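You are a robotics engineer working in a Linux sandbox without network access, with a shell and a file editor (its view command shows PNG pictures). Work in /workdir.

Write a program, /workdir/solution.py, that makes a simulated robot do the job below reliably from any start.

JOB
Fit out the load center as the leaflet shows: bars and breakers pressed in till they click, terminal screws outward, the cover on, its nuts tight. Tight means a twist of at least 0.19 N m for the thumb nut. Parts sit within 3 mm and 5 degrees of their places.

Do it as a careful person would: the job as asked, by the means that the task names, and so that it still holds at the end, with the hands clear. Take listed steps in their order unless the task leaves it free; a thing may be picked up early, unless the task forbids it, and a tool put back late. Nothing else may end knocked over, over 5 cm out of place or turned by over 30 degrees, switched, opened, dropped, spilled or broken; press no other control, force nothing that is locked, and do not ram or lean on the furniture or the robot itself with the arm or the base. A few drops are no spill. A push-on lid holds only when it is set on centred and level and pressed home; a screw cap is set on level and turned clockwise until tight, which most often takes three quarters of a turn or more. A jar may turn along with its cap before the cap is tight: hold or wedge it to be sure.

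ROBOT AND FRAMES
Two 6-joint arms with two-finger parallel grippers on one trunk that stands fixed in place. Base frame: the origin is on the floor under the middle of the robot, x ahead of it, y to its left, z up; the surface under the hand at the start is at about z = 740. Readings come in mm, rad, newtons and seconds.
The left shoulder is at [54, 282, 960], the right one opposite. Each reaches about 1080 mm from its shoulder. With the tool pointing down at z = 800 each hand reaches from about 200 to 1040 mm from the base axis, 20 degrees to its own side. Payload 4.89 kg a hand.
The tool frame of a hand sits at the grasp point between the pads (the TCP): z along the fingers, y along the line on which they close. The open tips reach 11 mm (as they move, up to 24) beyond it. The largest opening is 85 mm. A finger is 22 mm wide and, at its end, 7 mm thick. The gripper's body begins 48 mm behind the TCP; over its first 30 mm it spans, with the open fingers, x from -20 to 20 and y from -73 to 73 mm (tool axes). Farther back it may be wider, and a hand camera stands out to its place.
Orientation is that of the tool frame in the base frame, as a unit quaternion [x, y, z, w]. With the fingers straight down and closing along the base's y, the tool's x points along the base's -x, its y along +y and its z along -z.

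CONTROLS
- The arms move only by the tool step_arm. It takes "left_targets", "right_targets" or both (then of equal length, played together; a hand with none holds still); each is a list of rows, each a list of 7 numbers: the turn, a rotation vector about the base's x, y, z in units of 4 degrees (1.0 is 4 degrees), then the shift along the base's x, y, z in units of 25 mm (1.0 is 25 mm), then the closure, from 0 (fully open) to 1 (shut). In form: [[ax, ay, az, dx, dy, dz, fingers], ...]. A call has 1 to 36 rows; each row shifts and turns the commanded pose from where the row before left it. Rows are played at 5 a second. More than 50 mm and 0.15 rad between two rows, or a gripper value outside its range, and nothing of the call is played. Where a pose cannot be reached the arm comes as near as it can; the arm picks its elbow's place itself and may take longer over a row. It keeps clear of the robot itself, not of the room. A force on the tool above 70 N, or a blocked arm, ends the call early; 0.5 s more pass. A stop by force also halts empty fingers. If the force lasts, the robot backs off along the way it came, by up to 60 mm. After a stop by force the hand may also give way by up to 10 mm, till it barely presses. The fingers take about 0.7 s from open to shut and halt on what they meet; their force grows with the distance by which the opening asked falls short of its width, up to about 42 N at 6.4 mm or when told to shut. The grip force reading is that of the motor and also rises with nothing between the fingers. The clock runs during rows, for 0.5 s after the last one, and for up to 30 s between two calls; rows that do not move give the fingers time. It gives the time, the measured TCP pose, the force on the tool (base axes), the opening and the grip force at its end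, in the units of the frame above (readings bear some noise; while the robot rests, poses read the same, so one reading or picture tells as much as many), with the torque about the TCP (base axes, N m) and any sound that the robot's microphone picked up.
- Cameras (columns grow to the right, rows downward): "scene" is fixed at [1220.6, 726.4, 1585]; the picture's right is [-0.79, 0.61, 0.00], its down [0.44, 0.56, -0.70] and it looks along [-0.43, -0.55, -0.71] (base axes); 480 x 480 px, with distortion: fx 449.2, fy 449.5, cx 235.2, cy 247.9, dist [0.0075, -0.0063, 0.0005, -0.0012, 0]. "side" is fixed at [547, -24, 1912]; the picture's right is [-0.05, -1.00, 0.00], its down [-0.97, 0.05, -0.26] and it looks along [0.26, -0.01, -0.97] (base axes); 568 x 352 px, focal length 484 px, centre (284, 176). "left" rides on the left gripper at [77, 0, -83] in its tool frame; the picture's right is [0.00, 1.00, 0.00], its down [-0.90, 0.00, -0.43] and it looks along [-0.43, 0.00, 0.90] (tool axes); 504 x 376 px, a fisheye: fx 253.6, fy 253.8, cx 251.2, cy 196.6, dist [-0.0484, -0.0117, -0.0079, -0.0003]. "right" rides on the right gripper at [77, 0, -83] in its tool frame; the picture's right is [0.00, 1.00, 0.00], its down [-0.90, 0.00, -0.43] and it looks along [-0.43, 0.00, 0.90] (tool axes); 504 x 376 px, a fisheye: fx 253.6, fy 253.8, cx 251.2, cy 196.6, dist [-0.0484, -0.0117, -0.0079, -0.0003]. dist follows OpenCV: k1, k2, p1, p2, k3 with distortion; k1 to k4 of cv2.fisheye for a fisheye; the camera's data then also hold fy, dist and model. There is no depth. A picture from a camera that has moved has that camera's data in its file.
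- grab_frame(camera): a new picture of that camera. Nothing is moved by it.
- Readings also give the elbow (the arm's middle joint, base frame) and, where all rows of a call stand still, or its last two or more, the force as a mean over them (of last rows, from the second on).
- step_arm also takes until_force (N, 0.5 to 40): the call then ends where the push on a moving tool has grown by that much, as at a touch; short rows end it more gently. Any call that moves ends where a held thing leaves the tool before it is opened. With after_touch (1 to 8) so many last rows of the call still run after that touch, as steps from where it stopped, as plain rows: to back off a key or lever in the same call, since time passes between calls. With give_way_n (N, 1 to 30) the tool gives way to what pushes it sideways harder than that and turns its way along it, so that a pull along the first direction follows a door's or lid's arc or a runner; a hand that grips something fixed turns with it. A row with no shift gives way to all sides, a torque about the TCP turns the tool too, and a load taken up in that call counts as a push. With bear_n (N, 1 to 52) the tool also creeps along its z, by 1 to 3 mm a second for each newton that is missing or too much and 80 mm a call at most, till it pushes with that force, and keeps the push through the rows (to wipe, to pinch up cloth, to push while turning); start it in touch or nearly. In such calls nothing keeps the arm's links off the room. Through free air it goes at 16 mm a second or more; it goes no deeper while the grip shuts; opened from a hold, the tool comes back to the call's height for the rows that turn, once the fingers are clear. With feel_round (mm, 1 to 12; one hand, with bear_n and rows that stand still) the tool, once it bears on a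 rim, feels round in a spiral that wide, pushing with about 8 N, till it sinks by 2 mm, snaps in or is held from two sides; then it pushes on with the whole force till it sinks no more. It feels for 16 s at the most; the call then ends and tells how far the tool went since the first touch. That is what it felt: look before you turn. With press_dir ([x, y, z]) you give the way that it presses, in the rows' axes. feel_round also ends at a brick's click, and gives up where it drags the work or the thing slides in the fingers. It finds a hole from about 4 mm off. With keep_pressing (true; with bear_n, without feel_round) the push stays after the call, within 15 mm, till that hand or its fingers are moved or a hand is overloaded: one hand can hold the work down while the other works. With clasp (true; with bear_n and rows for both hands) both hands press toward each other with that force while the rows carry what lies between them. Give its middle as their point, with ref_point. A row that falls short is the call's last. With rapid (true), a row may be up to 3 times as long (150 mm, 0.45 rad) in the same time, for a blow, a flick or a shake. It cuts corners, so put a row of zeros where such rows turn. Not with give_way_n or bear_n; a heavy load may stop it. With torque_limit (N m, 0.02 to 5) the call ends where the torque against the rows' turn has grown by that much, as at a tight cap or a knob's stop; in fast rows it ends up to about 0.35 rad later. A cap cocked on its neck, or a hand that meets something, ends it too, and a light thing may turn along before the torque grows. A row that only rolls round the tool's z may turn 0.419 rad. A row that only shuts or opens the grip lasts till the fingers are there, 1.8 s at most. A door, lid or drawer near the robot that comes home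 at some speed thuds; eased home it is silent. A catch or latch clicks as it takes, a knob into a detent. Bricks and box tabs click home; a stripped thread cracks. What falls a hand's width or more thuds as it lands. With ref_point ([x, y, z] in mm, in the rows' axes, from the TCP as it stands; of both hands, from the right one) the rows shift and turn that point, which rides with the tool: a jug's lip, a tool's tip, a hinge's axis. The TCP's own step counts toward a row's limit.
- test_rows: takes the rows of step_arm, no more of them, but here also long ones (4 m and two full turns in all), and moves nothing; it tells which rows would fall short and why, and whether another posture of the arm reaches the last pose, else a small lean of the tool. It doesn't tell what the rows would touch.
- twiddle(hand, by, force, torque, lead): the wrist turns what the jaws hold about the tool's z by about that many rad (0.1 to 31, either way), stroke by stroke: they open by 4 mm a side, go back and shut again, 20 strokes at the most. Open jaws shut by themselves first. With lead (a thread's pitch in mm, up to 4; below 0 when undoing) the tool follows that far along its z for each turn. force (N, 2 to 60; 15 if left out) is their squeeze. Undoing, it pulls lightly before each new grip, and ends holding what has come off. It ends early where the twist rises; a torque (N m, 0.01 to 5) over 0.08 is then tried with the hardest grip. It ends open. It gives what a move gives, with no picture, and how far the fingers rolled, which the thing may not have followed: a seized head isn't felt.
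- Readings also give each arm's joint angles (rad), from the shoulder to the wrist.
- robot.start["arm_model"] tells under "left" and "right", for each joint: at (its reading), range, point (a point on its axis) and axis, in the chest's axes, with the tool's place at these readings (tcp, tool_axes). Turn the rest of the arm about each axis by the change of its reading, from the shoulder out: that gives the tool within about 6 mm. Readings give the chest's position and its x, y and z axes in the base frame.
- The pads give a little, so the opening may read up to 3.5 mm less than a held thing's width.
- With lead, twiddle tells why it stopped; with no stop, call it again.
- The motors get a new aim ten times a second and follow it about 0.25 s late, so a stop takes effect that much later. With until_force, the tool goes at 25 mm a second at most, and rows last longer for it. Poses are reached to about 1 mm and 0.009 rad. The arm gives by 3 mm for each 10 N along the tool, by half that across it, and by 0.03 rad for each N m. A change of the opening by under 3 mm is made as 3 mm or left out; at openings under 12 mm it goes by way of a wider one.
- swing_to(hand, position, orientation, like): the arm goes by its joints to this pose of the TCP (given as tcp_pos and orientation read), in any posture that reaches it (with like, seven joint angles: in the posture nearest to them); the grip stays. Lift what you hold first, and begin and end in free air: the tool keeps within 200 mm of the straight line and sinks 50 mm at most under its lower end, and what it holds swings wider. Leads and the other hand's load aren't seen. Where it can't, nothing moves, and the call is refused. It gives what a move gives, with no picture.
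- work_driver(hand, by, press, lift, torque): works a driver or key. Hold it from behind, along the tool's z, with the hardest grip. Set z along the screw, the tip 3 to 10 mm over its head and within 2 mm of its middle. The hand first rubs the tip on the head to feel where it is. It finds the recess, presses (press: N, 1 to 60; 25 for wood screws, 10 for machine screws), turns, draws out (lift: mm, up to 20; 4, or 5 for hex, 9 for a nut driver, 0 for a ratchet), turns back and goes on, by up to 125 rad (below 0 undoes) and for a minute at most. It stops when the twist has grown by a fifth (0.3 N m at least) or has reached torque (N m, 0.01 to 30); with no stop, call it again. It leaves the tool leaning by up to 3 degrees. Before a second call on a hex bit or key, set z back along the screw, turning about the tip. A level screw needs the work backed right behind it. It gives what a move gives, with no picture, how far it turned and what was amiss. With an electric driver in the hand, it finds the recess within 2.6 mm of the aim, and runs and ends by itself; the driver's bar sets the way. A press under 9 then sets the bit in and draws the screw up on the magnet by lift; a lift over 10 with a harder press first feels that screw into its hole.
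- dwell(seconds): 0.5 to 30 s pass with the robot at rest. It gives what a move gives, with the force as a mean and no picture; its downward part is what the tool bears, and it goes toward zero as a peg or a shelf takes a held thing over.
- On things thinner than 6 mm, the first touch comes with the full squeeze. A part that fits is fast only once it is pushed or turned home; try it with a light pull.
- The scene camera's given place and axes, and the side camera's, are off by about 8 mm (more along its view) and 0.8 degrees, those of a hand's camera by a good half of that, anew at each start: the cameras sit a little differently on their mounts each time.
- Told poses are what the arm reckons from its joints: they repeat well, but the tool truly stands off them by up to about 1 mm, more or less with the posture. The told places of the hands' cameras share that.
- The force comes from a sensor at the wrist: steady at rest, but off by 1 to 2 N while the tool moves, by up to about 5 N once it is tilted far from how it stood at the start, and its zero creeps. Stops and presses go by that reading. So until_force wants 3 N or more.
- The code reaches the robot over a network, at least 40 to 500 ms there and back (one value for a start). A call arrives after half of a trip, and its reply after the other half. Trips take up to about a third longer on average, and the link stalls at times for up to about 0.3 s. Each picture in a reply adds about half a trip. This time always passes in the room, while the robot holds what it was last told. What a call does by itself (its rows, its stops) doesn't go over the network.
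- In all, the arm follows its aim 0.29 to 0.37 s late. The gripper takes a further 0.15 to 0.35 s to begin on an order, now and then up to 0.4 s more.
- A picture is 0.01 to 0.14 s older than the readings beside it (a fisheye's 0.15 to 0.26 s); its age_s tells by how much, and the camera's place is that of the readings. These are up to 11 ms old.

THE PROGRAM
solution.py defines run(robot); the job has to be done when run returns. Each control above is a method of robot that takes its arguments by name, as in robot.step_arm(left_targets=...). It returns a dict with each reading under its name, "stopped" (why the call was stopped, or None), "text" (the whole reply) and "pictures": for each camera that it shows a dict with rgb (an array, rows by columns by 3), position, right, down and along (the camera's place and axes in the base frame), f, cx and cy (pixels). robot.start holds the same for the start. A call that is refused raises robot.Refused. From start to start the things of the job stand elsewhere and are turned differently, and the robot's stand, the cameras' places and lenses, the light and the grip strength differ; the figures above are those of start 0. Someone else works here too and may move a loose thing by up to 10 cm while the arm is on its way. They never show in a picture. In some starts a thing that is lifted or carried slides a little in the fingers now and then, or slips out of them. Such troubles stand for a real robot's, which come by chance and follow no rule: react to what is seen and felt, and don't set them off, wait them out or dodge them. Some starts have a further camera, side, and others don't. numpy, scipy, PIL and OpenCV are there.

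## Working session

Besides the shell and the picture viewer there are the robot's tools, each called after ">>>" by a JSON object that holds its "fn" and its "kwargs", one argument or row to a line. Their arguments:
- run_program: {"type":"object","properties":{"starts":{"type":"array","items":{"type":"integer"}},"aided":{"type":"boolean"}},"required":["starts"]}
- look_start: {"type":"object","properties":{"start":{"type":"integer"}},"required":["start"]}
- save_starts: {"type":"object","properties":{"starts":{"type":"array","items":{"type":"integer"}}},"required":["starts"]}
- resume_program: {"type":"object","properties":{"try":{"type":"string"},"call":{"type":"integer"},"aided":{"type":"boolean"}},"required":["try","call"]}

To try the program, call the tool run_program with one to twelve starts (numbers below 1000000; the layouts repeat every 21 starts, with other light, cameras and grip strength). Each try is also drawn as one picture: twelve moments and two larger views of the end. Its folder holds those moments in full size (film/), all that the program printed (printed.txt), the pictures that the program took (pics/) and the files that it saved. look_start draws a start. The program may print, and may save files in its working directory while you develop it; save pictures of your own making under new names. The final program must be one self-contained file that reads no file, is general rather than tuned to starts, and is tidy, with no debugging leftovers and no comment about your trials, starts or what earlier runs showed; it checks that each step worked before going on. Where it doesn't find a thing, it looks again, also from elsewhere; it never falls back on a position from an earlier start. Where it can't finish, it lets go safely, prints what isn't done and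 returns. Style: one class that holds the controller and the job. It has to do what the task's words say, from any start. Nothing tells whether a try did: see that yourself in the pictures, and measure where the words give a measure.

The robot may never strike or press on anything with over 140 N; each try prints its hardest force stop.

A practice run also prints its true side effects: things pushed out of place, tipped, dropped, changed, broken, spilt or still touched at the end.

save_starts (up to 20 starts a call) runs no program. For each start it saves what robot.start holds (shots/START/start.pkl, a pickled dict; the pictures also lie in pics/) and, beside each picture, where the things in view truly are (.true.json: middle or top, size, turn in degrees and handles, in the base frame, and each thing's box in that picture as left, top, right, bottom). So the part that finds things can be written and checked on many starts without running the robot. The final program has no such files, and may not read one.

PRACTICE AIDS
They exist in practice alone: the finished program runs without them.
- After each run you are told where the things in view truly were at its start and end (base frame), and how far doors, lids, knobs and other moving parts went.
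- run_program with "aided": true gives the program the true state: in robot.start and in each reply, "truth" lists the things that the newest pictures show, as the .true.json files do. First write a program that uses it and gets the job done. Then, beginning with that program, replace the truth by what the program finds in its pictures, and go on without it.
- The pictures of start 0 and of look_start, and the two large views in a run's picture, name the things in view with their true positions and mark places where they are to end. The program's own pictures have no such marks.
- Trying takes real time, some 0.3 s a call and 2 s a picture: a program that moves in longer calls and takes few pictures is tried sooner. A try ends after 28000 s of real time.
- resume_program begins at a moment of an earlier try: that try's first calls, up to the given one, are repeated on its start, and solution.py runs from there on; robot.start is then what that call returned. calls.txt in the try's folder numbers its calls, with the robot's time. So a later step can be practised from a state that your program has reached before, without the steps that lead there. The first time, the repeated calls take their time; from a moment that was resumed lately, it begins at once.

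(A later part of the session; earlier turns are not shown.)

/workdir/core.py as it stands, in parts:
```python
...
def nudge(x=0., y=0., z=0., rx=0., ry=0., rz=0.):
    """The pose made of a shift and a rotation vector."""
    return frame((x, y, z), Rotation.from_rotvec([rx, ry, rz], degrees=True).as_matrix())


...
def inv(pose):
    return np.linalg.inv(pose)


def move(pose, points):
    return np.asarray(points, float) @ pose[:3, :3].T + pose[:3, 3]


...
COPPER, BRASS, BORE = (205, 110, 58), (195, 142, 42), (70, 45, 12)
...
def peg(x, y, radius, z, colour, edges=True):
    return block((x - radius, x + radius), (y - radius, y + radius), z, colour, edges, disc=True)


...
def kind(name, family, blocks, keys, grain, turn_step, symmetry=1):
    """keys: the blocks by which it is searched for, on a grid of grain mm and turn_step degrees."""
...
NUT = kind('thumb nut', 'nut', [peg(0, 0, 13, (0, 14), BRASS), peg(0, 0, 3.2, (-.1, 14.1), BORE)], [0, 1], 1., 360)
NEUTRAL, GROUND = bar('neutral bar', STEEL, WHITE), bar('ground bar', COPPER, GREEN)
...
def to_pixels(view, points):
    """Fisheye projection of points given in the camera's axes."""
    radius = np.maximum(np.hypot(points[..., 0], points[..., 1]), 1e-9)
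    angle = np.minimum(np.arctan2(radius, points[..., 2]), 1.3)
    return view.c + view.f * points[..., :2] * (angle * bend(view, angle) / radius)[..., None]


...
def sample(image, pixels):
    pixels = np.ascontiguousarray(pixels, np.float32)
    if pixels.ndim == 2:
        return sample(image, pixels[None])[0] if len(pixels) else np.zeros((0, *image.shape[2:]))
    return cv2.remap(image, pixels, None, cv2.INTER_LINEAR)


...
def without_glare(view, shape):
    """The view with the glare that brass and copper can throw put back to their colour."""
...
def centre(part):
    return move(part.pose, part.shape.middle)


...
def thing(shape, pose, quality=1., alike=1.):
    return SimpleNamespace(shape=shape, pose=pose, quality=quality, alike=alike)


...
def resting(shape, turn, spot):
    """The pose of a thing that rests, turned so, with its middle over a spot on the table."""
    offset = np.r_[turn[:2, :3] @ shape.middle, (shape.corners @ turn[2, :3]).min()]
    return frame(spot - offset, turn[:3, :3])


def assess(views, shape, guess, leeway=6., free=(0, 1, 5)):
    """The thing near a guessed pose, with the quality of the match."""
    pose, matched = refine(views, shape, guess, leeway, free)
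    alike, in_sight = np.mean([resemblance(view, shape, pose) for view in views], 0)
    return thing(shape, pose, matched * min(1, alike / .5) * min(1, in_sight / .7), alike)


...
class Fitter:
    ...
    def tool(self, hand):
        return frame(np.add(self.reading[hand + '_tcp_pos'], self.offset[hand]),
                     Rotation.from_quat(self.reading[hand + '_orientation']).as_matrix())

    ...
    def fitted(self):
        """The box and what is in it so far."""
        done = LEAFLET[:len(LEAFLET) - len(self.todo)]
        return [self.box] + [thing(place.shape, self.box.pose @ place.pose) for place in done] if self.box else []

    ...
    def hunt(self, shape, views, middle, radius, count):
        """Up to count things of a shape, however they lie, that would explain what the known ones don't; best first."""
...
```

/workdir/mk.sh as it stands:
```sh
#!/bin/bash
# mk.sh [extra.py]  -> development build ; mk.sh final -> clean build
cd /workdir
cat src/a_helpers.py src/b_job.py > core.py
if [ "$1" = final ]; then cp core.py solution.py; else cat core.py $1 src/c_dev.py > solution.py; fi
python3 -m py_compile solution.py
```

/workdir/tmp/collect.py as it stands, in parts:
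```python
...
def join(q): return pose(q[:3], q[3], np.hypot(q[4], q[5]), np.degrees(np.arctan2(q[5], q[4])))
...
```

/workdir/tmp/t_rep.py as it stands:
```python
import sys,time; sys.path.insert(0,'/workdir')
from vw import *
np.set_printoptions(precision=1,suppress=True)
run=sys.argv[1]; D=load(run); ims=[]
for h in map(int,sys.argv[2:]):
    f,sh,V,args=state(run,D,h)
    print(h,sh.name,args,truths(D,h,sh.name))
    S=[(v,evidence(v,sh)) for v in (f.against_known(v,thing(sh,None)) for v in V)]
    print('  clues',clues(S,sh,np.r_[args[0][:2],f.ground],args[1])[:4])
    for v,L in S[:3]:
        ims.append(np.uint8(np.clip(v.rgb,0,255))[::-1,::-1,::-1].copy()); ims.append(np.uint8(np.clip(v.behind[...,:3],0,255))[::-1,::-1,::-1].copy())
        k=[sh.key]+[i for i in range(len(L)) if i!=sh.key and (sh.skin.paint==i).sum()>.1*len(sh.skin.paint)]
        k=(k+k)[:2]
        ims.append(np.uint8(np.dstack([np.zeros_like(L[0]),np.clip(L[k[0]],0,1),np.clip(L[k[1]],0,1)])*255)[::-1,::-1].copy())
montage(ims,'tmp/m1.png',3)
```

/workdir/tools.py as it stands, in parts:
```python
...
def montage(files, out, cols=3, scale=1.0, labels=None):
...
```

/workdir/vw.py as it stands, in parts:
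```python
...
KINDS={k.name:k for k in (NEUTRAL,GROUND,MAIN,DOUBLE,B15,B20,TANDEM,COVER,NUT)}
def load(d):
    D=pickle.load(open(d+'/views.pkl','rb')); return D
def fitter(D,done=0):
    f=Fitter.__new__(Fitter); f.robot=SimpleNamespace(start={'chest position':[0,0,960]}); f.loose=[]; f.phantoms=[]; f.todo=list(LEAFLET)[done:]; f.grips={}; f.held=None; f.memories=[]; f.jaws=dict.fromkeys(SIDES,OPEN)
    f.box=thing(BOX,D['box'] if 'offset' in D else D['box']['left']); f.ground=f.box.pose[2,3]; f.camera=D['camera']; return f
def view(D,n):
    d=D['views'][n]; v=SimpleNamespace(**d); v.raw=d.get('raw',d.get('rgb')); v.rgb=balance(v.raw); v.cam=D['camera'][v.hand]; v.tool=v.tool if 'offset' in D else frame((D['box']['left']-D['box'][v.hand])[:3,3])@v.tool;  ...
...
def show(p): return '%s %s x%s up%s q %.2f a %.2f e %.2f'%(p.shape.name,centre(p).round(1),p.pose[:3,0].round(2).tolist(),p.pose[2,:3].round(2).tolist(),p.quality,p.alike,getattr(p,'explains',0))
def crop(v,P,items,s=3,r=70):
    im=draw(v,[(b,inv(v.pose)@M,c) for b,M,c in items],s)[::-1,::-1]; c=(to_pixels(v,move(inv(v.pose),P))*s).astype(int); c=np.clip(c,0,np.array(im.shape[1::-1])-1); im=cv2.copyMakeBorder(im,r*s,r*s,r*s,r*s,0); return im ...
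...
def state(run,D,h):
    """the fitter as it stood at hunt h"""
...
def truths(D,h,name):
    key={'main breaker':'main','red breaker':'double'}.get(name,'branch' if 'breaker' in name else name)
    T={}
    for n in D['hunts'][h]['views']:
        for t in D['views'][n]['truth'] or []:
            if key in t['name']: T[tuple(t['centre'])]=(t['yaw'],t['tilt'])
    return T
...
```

View /workdir/tmp/m1.png

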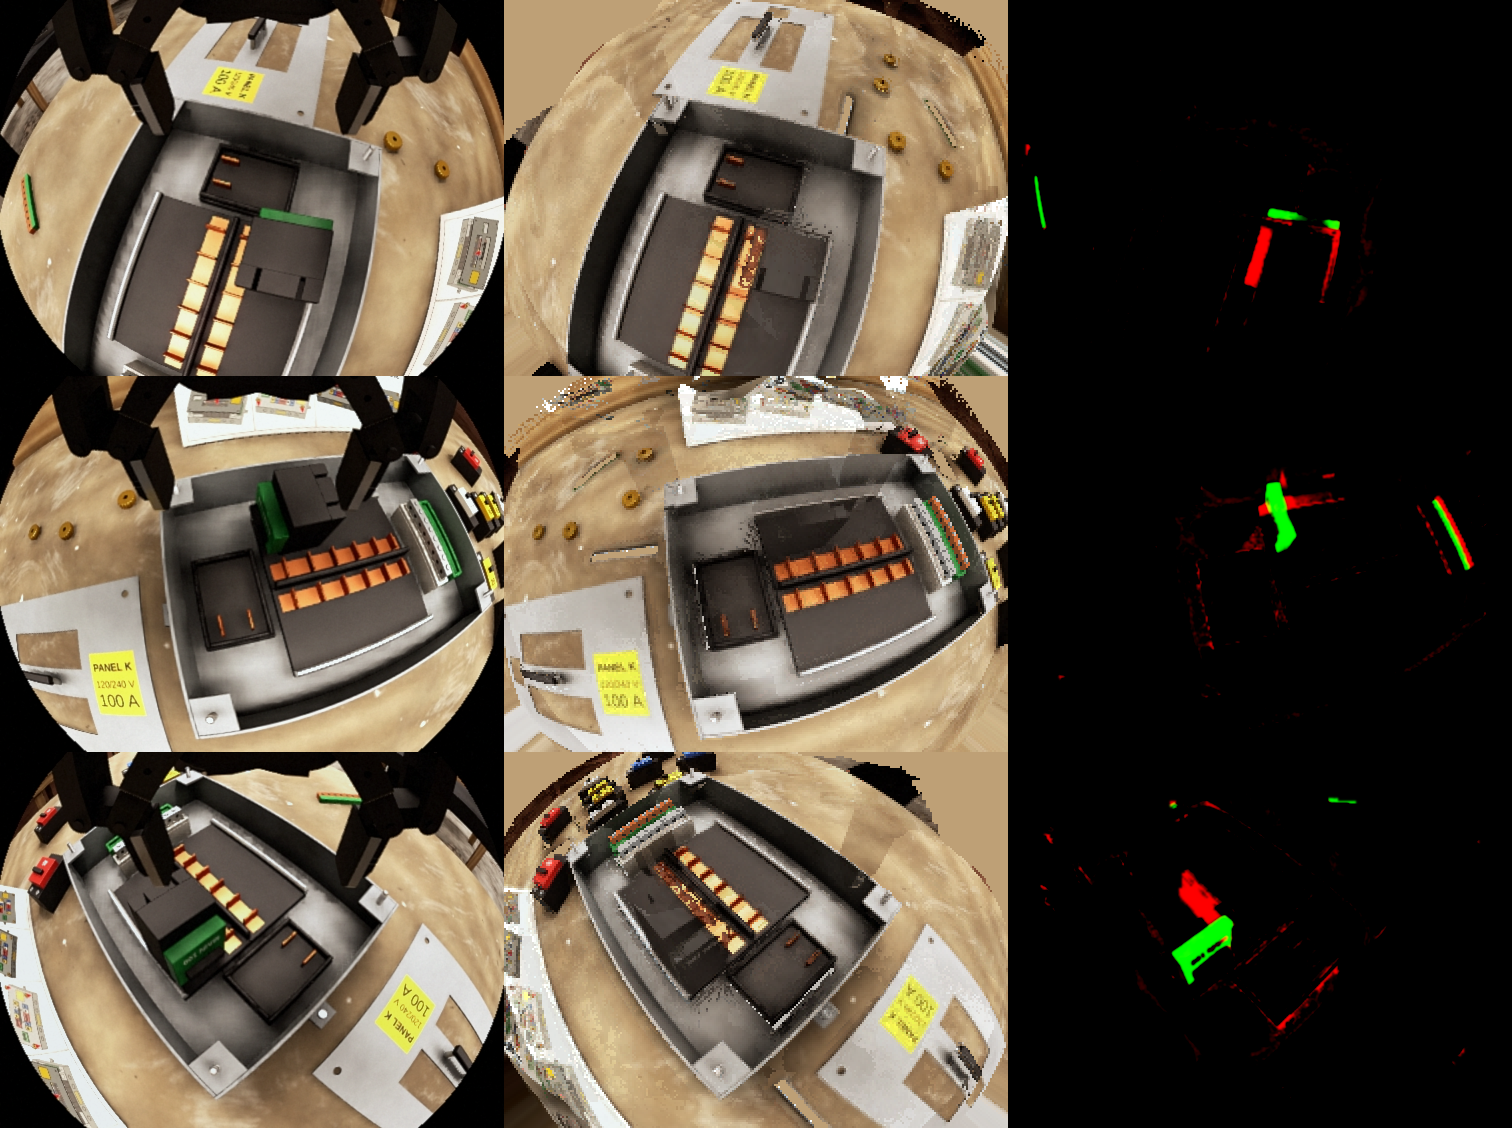

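```bash
cd /workdir; cat > tmp/t_col.py <<'E'
import sys,time; sys.path.insert(0,'/workdir')
from vw import *
np.set_printoptions(precision=0,suppress=True)
D=load('runs/016_start1')
pose=resting(GROUND,nudge(rz=-35)@nudge(rx=90),np.array([513,-4.1,740.]))
for n in list(range(34,41))+[41,47,53,59,78,80]:
    v=view(D,n)
    P=np.array([(x,6,z) for x in (-37,-24.5,-12.3,0,12.3,24.5,37) for z in (9,12,16)]); px=to_pixels(v,move(inv(v.pose)@pose,P))
    G=to_pixels(v,move(inv(v.pose)@pose,np.array([(x,6,3) for x in (-37,-24.5,-12.3,0,12.3,24.5,37)])))
    T=to_pixels(v,move(inv(v.pose)@pose,np.array([(x,-6,50) for x in (-37,-24.5,-12.3,0,12.3,24.5,37)])))
    print(n,'raw',np.median(sample(v.raw,px),0),'bal',np.median(sample(v.rgb,px),0),'green',np.median(sample(v.rgb,G),0),'table',np.median(sample(v.rgb,T),0),np.median(sample(v.raw,T),0))
E
python3 tmp/t_col.py; python3 tmp/t_rep.py runs/016_start1 1
```

```text
34 raw [235. 166.  90.] bal [242. 171.  96.] green [ 98. 178.  94.] table [189. 156. 113.] [184. 151. 106.]
35 raw [237. 210. 142.] bal [248. 223. 157.] green [107. 182. 106.] table [193. 163. 120.] [184. 154. 109.]
36 raw [237. 189. 109.] bal [254. 205. 124.] green [111. 184. 106.] table [194. 163. 117.] [181. 150. 103.]
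37 raw [0. 0. 0.] bal [0. 0. 0.] green [0. 0. 0.] table [0. 0. 0.] [0. 0. 0.]
38 raw [184. 107.  47.] bal [178. 100.  43.] green [100. 170.  83.] table [202. 171. 128.] [209. 184. 139.]
39 raw [185. 116.  55.] bal [175. 105.  50.] green [111. 154.  79.] table [196. 169. 126.] [207. 186. 140.]
40 raw [229. 177. 103.] bal [218. 161.  93.] green [113. 169.  93.] table [198. 169. 127.] [208. 186. 141.]
41 raw [255. 250. 209.] bal [255. 255. 213.] green [152. 205. 132.] table [209. 182. 136.] [209. 178. 133.]
47 raw [248. 245. 206.] bal [252. 251. 217.] green [138. 206. 127.] table [208. 180. 135.] [205. 176. 129.]
53 raw [255. 239. 186.] bal [240. 227. 176.] green [146. 195. 118.] table [209. 182. 135.] [222. 192. 143.]
59 raw [255. 247. 189.] bal [241. 231. 181.] green [124. 193. 115.] table [201. 170. 125.] [213. 182. 131.]
78 raw [220. 146.  84.] bal [209. 140.  80.] green [141. 186. 100.] table [214. 190. 146.] [225. 199. 153.]
80 raw [232. 157.  96.] bal [211. 146.  90.] green [171. 194. 110.] table [227. 206. 163.] [250. 222. 174.]
1 ground bar (array([541.3, -52.3, 745.6]), 170, 4) {(516.0, -2.0, 746.0): (-125.0, 90)}
  clues [array([407.3, -18.3, 803.5]), array([371.3,  53.7, 761.5]), array([ 371.3, -130.3,  761.5]), array([ 431.3, -210.3,  817.5])]
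```

View /workdir/tmp/m1.png

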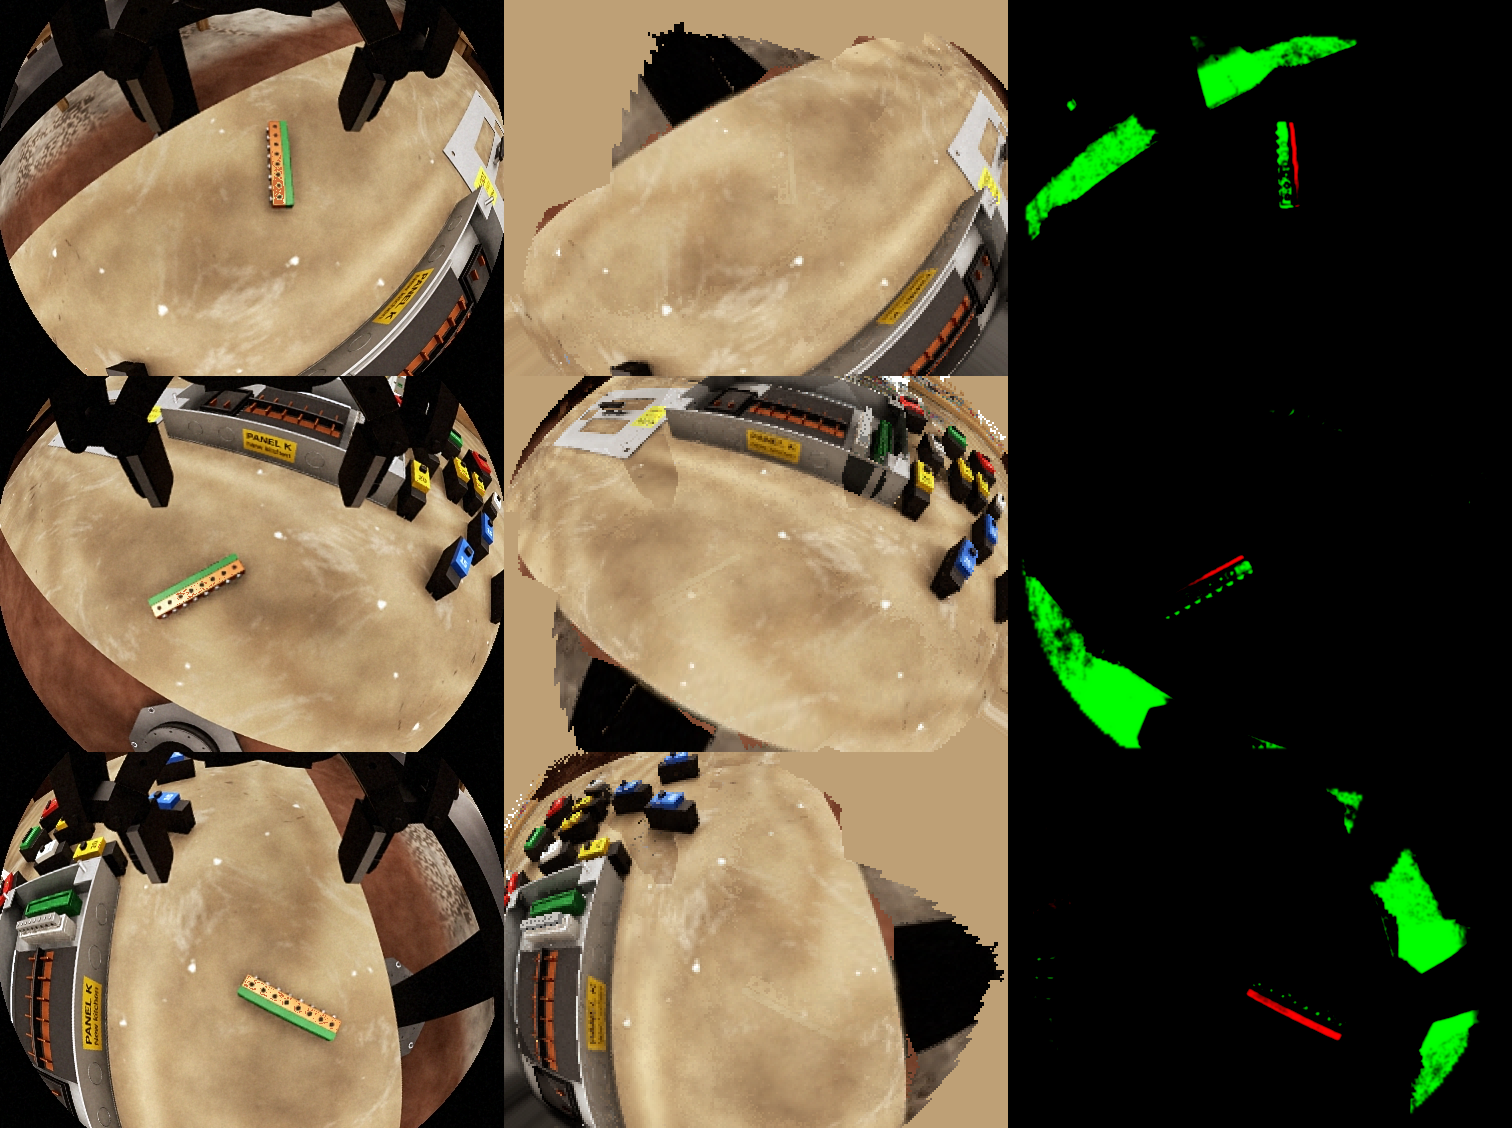

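```bash
cd /workdir; cat > tmp/t_list.py <<'E'
import sys,time; sys.path.insert(0,'/workdir')
from vw import *
np.set_printoptions(precision=0,suppress=True)
for run in ('runs/016_start7','runs/016_start1'):
    D=load(run); seen=set()
    for h,H in enumerate(D['hunts']):
        if any(D['views'][n]['raw'] is None for n in H['views']): continue
        f=fitter(D,H['done']); f.loose=[thing(KINDS[n],p,q,a) for n,p,q,a in H['loose']]
        T={c:t for c,t in truths(D,h,H['shape']).items() if not any(np.linalg.norm(centre(p)-c)<8 for p in f.loose+f.fitted())}
        T={c:t for c,t in T.items() if len(H['views'])>4 or np.linalg.norm(np.array(c[:2])-H['args'][0][:2])<200}
        key=(H['shape'],tuple(tuple(np.round(np.array(c)/30)) for c in T),len(H['views']))
        if key in seen: continue
        seen.add(key); print(run[-6:],h,H['shape'],len(H['views']),'done',H['done'],{tuple(int(x) for x in c):int(t[1]) for c,t in T.items()})
E
python3 tmp/t_list.py | cut -c1-200
```

```text
start7 0 ground bar 3 done 1 {(467, -127, 746): 90}
start7 1 ground bar 4 done 1 {}
start7 2 ground bar 12 done 1 {(467, -127, 746): 90}
start7 5 ground bar 4 done 1 {(467, -127, 746): 90}
start7 6 ground bar 3 done 1 {(562, 42, 746): 90}
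start7 7 yellow breaker 3 done 7 {(879, -300, 752): 90}
start7 8 yellow breaker 4 done 7 {(879, -300, 752): 90}
start7 9 white breaker 3 done 11 {(886, -251, 752): 90}
start7 10 cover 3 done 13 {(766, 204, 813): 17}
start7 11 cover 4 done 13 {(766, 204, 813): 17}
start7 12 cover 3 done 13 {(650, 300, 762): 1}
start7 13 thumb nut 3 done 14 {}
start7 15 thumb nut 3 done 16 {(728, 129, 817): 50}
start7 17 thumb nut 4 done 16 {}
start7 23 thumb nut 3 done 16 {(572, 188, 753): 90}
start7 24 thumb nut 4 done 16 {(572, 188, 753): 90}
start7 73 thumb nut 3 done 17 {(609, 168, 747): 180}
start7 92 thumb nut 3 done 17 {(584, 223, 753): 90}
start1 0 ground bar 3 done 1 {(543, -51, 746): 90}
start1 1 ground bar 3 done 1 {(516, -2, 746): 90}
start1 2 ground bar 4 done 1 {}
start1 3 ground bar 12 done 1 {(516, -2, 746): 90}
start1 6 main breaker 3 done 2 {(870, 55, 796): 90}
start1 7 main breaker 4 done 2 {(870, 55, 796): 90}
start1 8 main breaker 12 done 2 {(870, 55, 796): 90}
start1 12 red breaker 3 done 3 {(767, -3, 788): 157}
start1 13 red breaker 4 done 3 {(767, -3, 788): 157}
start1 14 red breaker 12 done 3 {(767, -3, 788): 157}
start1 17 red breaker 3 done 3 {(579, 4, 780): 11, (767, -3, 788): 157}
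start1 18 red breaker 4 done 3 {(579, 4, 780): 11, (767, -3, 788): 157}
start1 19 red breaker 12 done 3 {(579, 4, 780): 11, (767, -3, 788): 157}
start1 34 yellow breaker 3 done 7 {(744, -65, 775): 81}
start1 35 yellow breaker 4 done 7 {(744, -65, 775): 81}
start1 36 yellow breaker 12 done 7 {(744, -65, 775): 81}
start1 77 blue breaker 4 done 9 {(624, 88, 752): 90}
start1 84 blue breaker 3 done 9 {(624, 88, 752): 90}
start1 91 red breaker 4 done 10 {(792, -1, 844): 22, (761, 0, 785): 158}
start1 98 blue breaker 4 done 12 {(743, -69, 775): 81, (797, -86, 801): 98, (591, -133, 752): 90}
start1 105 thumb nut 3 done 15 {}
start1 112 thumb nut 3 done 15 {(612, -87, 753): 90}
start1 119 thumb nut 4 done 15 {}
start1 133 thumb nut 4 done 15 {(612, -87, 753): 90}
```

```bash
cd /workdir; cat > tmp/t_nut.py <<'E'
import sys,time; sys.path.insert(0,'/workdir')
from vw import *
D=load('runs/016_start7'); ims=[]
for h,P in ((73,(609,168,747)),(23,(572,188,753)),(24,(572,188,753)),(15,(728,129,817))):
    for n in D['hunts'][h]['views']: ims.append(crop(view(D,n),np.array(P,float),[],5,28))
for n in (148,149,150): 
    v=view(D,n); ims.append(crop(v,v.tool[:3,3]*[1,1,0]+[0,0,747],[],5,28))
montage(ims,'tmp/m1.png',5)
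E
python3 tmp/t_nut.py; grep -n 'hunt# 73' runs/016_start7/log.txt; awk 'NR>=3935 && NR<=4030' runs/016_start7/log.txt | grep -v '^ *\. ' | grep -v 'check t\|pick t\|choose t\|let_go\|free_spot t\|hunt t' | cut -c1-200
```

```text
3956:    hunt# 73 [386, 387, 388]
 => pick True
 recover t5973 call 2483
  examine t5977 call 2486 thumb nut [571.2 177.7 861.4]
    hunt# 73 [386, 387, 388]
   => hunt [<thumb nut [607.5 167.4 747.    3.9] up[0.0, 0.0, -1.0] q=0.97>a0.71 e0.56]
     truth [('thumb nut', [609.0, 168.0, 747.0], 177.0, 180)]
  => examine <thumb nut [607.5 167.4 747.    3.9] up[0.0, 0.0, -1.0] q=0.97>a0.71 e0.56
 => choose <left <thumb nut [607.5 167.4 747.    3.9] up[0.0, 0.0, -1.0] q=0.97>a0.71 e0.56 direct=False cost=255 w=26 roll=0 [594.3 166.5 765.3   3.9  39.9   2.7]>
  => check <thumb nut [607.5 167.5 747.   -2.8] up[0.0, 0.0, -1.0] q=0.93>
 => pick True
 set_down t6026 call 2506
  => free_spot [588.1 185.3 766.2  15.  -48.3 -12.9]
 => set_down True
 => choose <left <thumb nut [ 571.   180.   753.  -151.2] up[-1.0, -0.0, -0.0] q=1.00> direct=False cost=148 w=26 roll=0 [558.3 176.5 768.7  15.2  38.6  10.5]>
  examine t6046 call 2515 thumb nut [571. 180. 753.]
    hunt# 74 [391, 392, 393]
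   => hunt [<thumb nut [ 570.2  182.1  753.  -164.8] up[1.0, -0.0, -0.0] q=0.78>a0.69 e0.33]
    hunt# 75 [394, 395, 396, 397]
   => hunt [<thumb nut [ 570.2  182.7  753.  -169.3] up[1.0, 0.0, -0.0] q=0.74>a0.66 e0.28]
     truth [('thumb nut', [571.0, 182.0, 753.0], 105.0, 90)]
  => examine <thumb nut [ 570.2  182.7  753.  -169.3] up[1.0, 0.0, -0.0] q=0.74>a0.66 e0.28
```

View /workdir/tmp/m1.png

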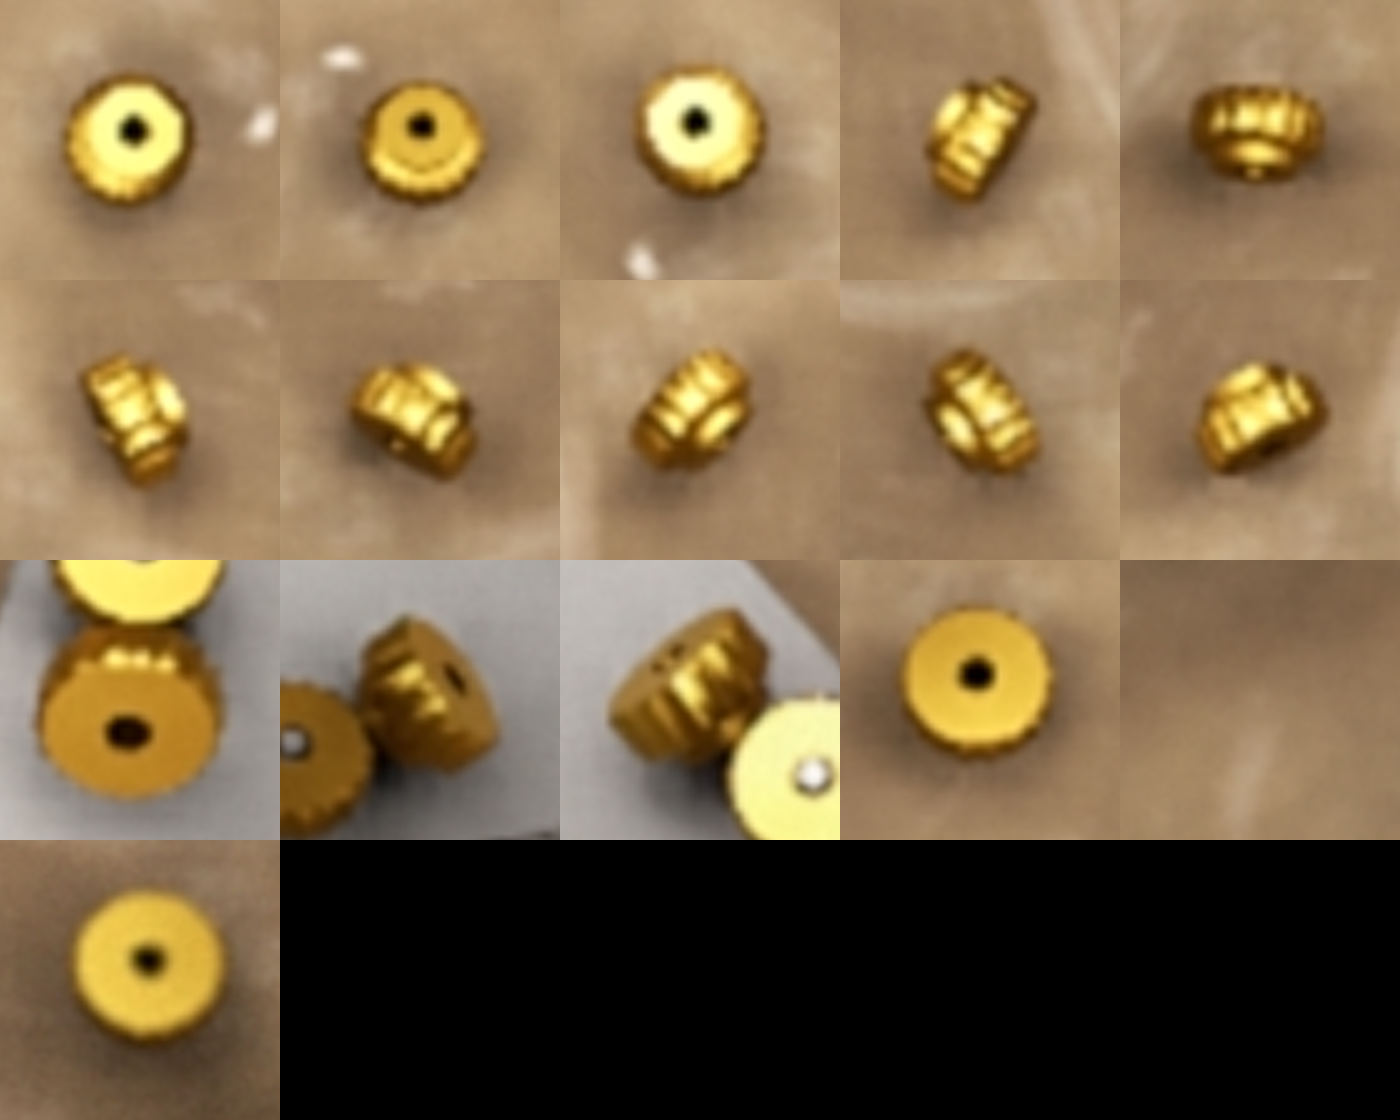

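```bash
cd /workdir; cat > tmp/t_nut2.py <<'E'
import sys,time; sys.path.insert(0,'/workdir')
from vw import *
np.set_printoptions(precision=2,suppress=True)
D=load('runs/016_start7')
def mk(r,h): return kind('thumb nut','nut',[peg(0,0,13,(h,14),BRASS),peg(0,0,3.2,(-.1,14.1),BORE),peg(0,0,r,(0,h),BRASS)],[0,1],1.,360)
V=[view(D,n) for h in (23,24) for n in D['hunts'][h]['views']]
V=[without_glare(v,NUT) for v in V]
ims=[]
for r,h in ((8,4),(9,4),(10,4),(9,3),(9,5),(9,6),(10,5)):
    S=mk(r,h); best=max((assess(V,S,resting(S,nudge(rz=a)@nudge(rx=90),np.array([571,187,739.6])),3,(0,1,5)) for a in range(0,360,30)),key=merit)
    print(r,h,show(best))
    if (r,h) in((9,4),(10,5)): ims+=[crop(v,centre(best),[(S.blocks,best.pose,(0,0,255))],8,20) for v in V[:5]]
V=[without_glare(view(D,n),NUT) for n in D['hunts'][73]['views']]
for r,h in ((9,4),(10,4),(9,5),(10,5)):
    S=mk(r,h)
    for rx in (0,180):
        best=assess(V,S,resting(S,nudge(rx=rx),np.array([608,168,739.6])),3,(0,1)); print(r,h,show(best))
    if (r,h) in((9,4),): ims+=[crop(v,centre(best),[(S.blocks,best.pose,(0,0,255))],8,20) for v in V[:5]]
montage(ims,'tmp/m1.png',5)
E
python3 tmp/t_nut2.py
```

```text
8 4 thumb nut [571.6 188.1 752.6] x[0.25, 0.97, 0.0] up[0.0, 1.0, 0.0] q 0.98 a 0.78 e 0.00
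9 4 thumb nut [571.8 187.9 752.6] x[0.27, 0.96, 0.0] up[0.0, 1.0, 0.0] q 0.98 a 0.77 e 0.00
10 4 thumb nut [571.8 187.6 752.6] x[0.25, 0.97, 0.0] up[0.0, 1.0, 0.0] q 0.98 a 0.76 e 0.00
9 3 thumb nut [571.7 188.  752.6] x[0.25, 0.97, 0.0] up[0.0, 1.0, 0.0] q 0.98 a 0.77 e 0.00
9 5 thumb nut [571.7 188.  752.6] x[0.26, 0.97, 0.0] up[0.0, 1.0, 0.0] q 0.98 a 0.78 e 0.00
9 6 thumb nut [571.6 188.  752.6] x[0.26, 0.97, 0.0] up[0.0, 1.0, 0.0] q 0.98 a 0.78 e 0.00
10 5 thumb nut [571.8 187.9 752.6] x[0.26, 0.97, 0.0] up[0.0, 1.0, 0.0] q 0.98 a 0.77 e 0.00
9 4 thumb nut [607.1 166.9 746.8] x[1.0, 0.0, 0.0] up[0.0, 0.0, 1.0] q 0.95 a 0.69 e 0.00
9 4 thumb nut [608.2 167.3 746.7] x[1.0, 0.0, 0.0] up[0.0, 0.0, -1.0] q 0.98 a 0.73 e 0.00
10 4 thumb nut [607.1 166.9 746.8] x[1.0, 0.0, 0.0] up[0.0, 0.0, 1.0] q 0.95 a 0.69 e 0.00
10 4 thumb nut [608.2 167.3 746.7] x[1.0, 0.0, 0.0] up[0.0, 0.0, -1.0] q 0.98 a 0.73 e 0.00
9 5 thumb nut [607.  167.  746.8] x[1.0, 0.0, 0.0] up[0.0, 0.0, 1.0] q 0.96 a 0.69 e 0.00
9 5 thumb nut [608.4 167.5 746.7] x[1.0, 0.0, 0.0] up[0.0, 0.0, -1.0] q 0.97 a 0.73 e 0.00
10 5 thumb nut [607.  167.  746.8] x[1.0, 0.0, 0.0] up[0.0, 0.0, 1.0] q 0.96 a 0.69 e 0.00
10 5 thumb nut [608.4 167.5 746.7] x[1.0, 0.0, 0.0] up[0.0, 0.0, -1.0] q 0.97 a 0.72 e 0.00
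```

View /workdir/tmp/m1.png

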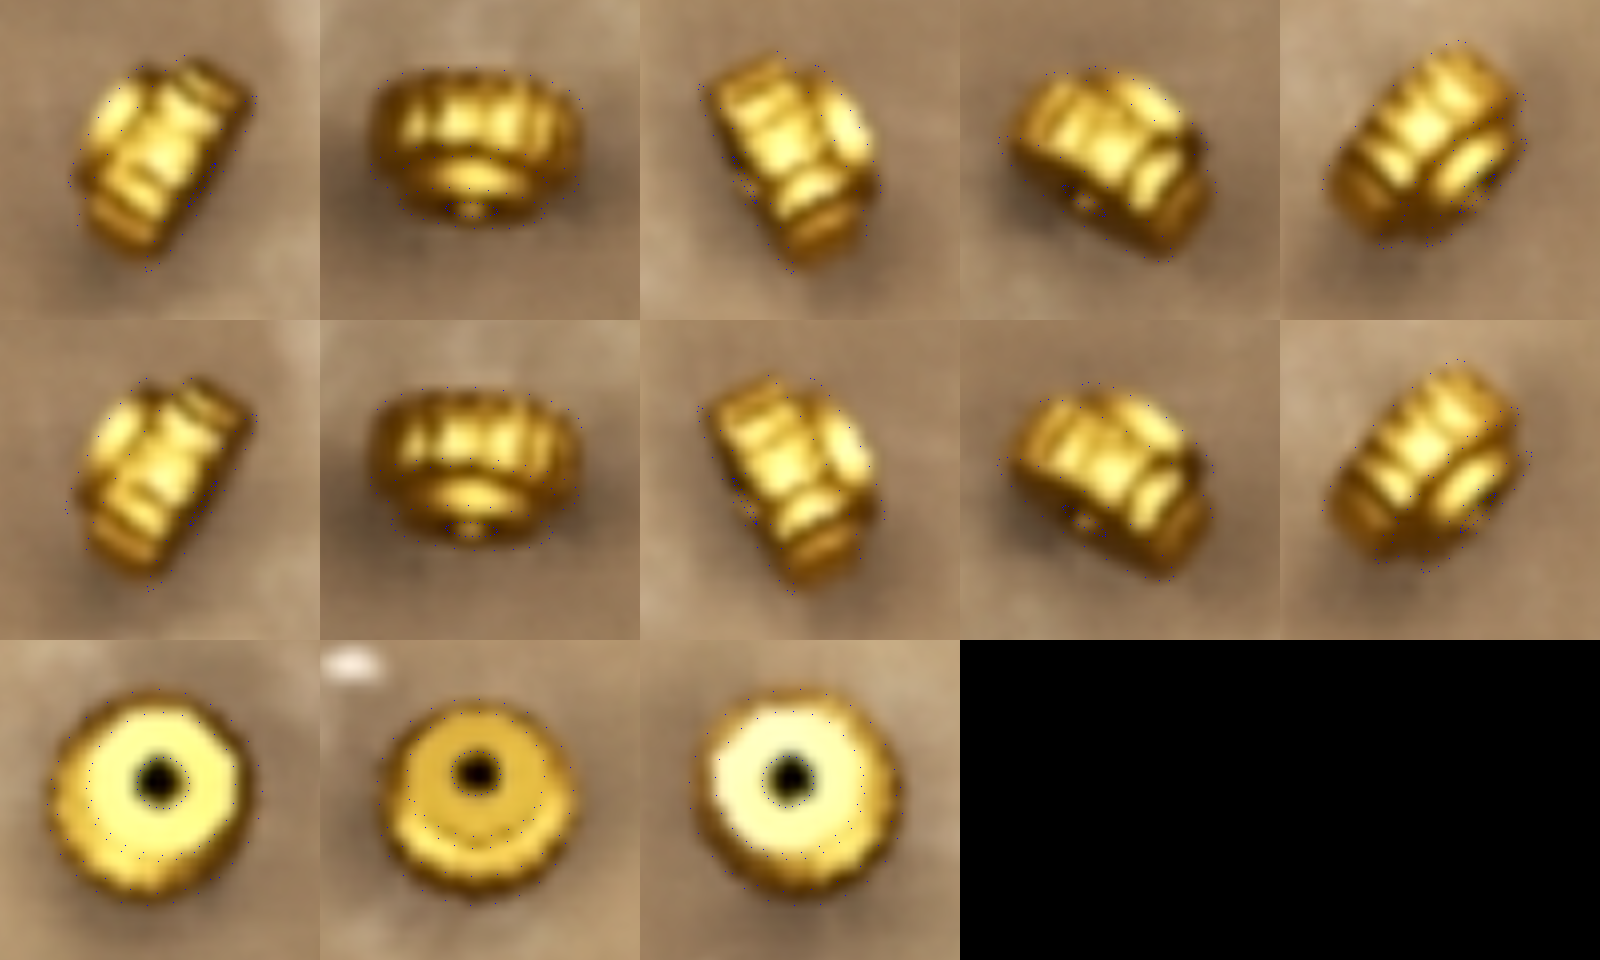

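```bash
cd /workdir; cp -r src src_v3; cat > tmp/t_bench.py <<'E'
import sys,time; sys.path.insert(0,'/workdir')
from vw import *
np.set_printoptions(precision=1,suppress=True)
SETS={'7':('runs/016_start7',[0,2,5,6,7,8,9,10,11,12,13,14,15,17,23,24,73,92]),'1':('runs/016_start1',[0,1,2,3,6,7,8,12,13,14,17,18,34,35,36,77,84,91,98,112])}
run,hs=SETS[sys.argv[1]] if sys.argv[1] in SETS else (sys.argv[1],[]); hs=[int(x) for x in sys.argv[2:]] or hs; D=load(run); ims=[]
for h in hs:
    f,sh,V,args=state(run,D,h); t=time.time()
    T={c:t for c,t in truths(D,h,sh.name).items() if not any(np.linalg.norm(centre(p)-c)<8 for p in f.loose+f.fitted())}
    g=f.hunt(sh,V,*args); out=[]
    for p in g[:2]:
        e,c=min(((np.linalg.norm(centre(p)-c),c) for c in T),default=(999,None))
        out.append('err %3.0f tilt %3.0f/%3s q%.2f a%.2f e%.2f'%(e,np.degrees(np.arccos(np.clip(p.pose[2,2],-1,1))),T[c][1] if c else '-',p.quality,p.alike,p.explains))
    print('%3d %-7s v%-2d %2.0fs'%(h,sh.name[:7],len(V),time.time()-t),' | '.join(out),flush=True)
    if g:
        v=min(V,key=lambda v:np.linalg.norm(to_pixels(v,move(inv(v.pose),centre(g[0])))-v.c))
        ims.append(cv2.resize(crop(v,centre(g[0]),[(sh.blocks,g[0].pose,(255,0,255))],3,int(sh.half.max()*1.5+20)),(300,300)))
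    else: ims.append(np.zeros((300,300,3),np.uint8))
montage(ims,'tmp/b%s.png'%sys.argv[1][-1],5,labels=hs)
E
./mk.sh final; (OMP_NUM_THREADS=1 python3 tmp/t_bench.py 7 > tmp/b7_old.txt 2>&1 & OMP_NUM_THREADS=1 python3 tmp/t_bench.py 1 > tmp/b1_old.txt 2>&1; wait); cat tmp/b7_old.txt tmp/b1_old.txt
```

```text
  0 ground  v3   4s err 293 tilt   0/ 90 q0.06 a0.14 e0.09
  2 ground  v12 11s 
  5 ground  v4   6s err   3 tilt  90/ 90 q0.85 a0.48 e0.48
  6 ground  v3   7s err   3 tilt  90/ 90 q0.92 a0.56 e0.76 | err 199 tilt   0/ 90 q0.06 a0.14 e0.07
  7 yellow  v3   2s err   1 tilt  90/ 90 q0.94 a0.86 e0.87
  8 yellow  v4   2s err   1 tilt  90/ 90 q0.87 a0.87 e0.92
  9 white b v3   5s err   1 tilt  90/ 90 q0.94 a0.89 e0.93 | err  28 tilt  90/ 90 q0.25 a0.67 e0.29
 10 cover   v3   3s err   2 tilt  17/ 17 q0.93 a0.85 e0.64
 11 cover   v4   3s err  24 tilt  17/ 17 q0.68 a0.73 e0.56
 12 cover   v3   3s err   4 tilt   0/  1 q0.80 a0.87 e1.00
 13 thumb n v3   4s err 999 tilt 177/  - q0.93 a0.74 e0.78 | err 999 tilt 104/  - q0.42 a0.39 e0.12
 14 thumb n v3   3s err 999 tilt   1/  - q0.92 a0.70 e0.67
 15 thumb n v3   2s err   1 tilt 127/ 50 q0.83 a0.69 e0.61
 17 thumb n v4   2s err 999 tilt  90/  - q0.74 a0.59 e0.14
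 23 thumb n v3   3s err   2 tilt  90/ 90 q0.76 a0.69 e0.31
 24 thumb n v4   3s err   0 tilt  90/ 90 q0.75 a0.70 e0.33
 73 thumb n v3   3s err   2 tilt   0/180 q0.98 a0.70 e0.55
 92 thumb n v3   3s err   0 tilt  90/ 90 q0.85 a0.67 e0.31
  0 ground  v3   6s err   2 tilt  90/ 90 q0.92 a0.48 e0.65 | err   2 tilt  90/ 90 q0.92 a0.48 e0.65
  1 ground  v3   5s err 203 tilt   0/ 90 q0.17 a0.43 e0.18
  2 ground  v4   4s err   4 tilt  90/ 90 q0.53 a0.27 e0.18
  3 ground  v12  4s 
  6 main br v3   3s 
  7 main br v4   3s 
  8 main br v12 10s 
 12 red bre v3   1s 
 13 red bre v4   1s 
 14 red bre v12  5s err   1 tilt 156/157 q0.91 a0.91 e0.07
 17 red bre v3   3s err   8 tilt   0/ 11 q0.45 a0.52 e0.36
 18 red bre v4   4s err   8 tilt   0/ 11 q0.46 a0.64 e0.45
 34 yellow  v3   2s err  65 tilt 167/ 81 q0.21 a0.83 e0.03
 35 yellow  v4   4s err 169 tilt  97/ 81 q0.41 a0.62 e0.28
 36 yellow  v12  7s err   2 tilt  81/ 81 q0.96 a0.80 e0.06 | err 152 tilt 132/ 81 q0.38 a0.39 e0.15
 77 blue br v4   5s err   2 tilt  90/ 90 q0.99 a0.94 e0.92 | err 179 tilt  51/ 90 q0.30 a0.58 e0.19
 84 blue br v3   3s err   1 tilt  90/ 90 q0.97 a0.92 e0.91 | err 172 tilt  51/ 90 q0.36 a0.48 e0.21
 91 red bre v4   4s err   1 tilt  23/ 22 q0.85 a0.55 e0.35 | err   9 tilt 114/158 q0.14 a0.37 e0.06
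 98 blue br v4   5s err   2 tilt 100/ 98 q0.79 a0.85 e0.51 | err  80 tilt  81/ 98 q0.18 a0.52 e0.35
112 thumb n v3   4s err   3 tilt  90/ 90 q0.79 a0.53 e0.24 | err  59 tilt  90/ 90 q0.41 a0.74 e0.04
```

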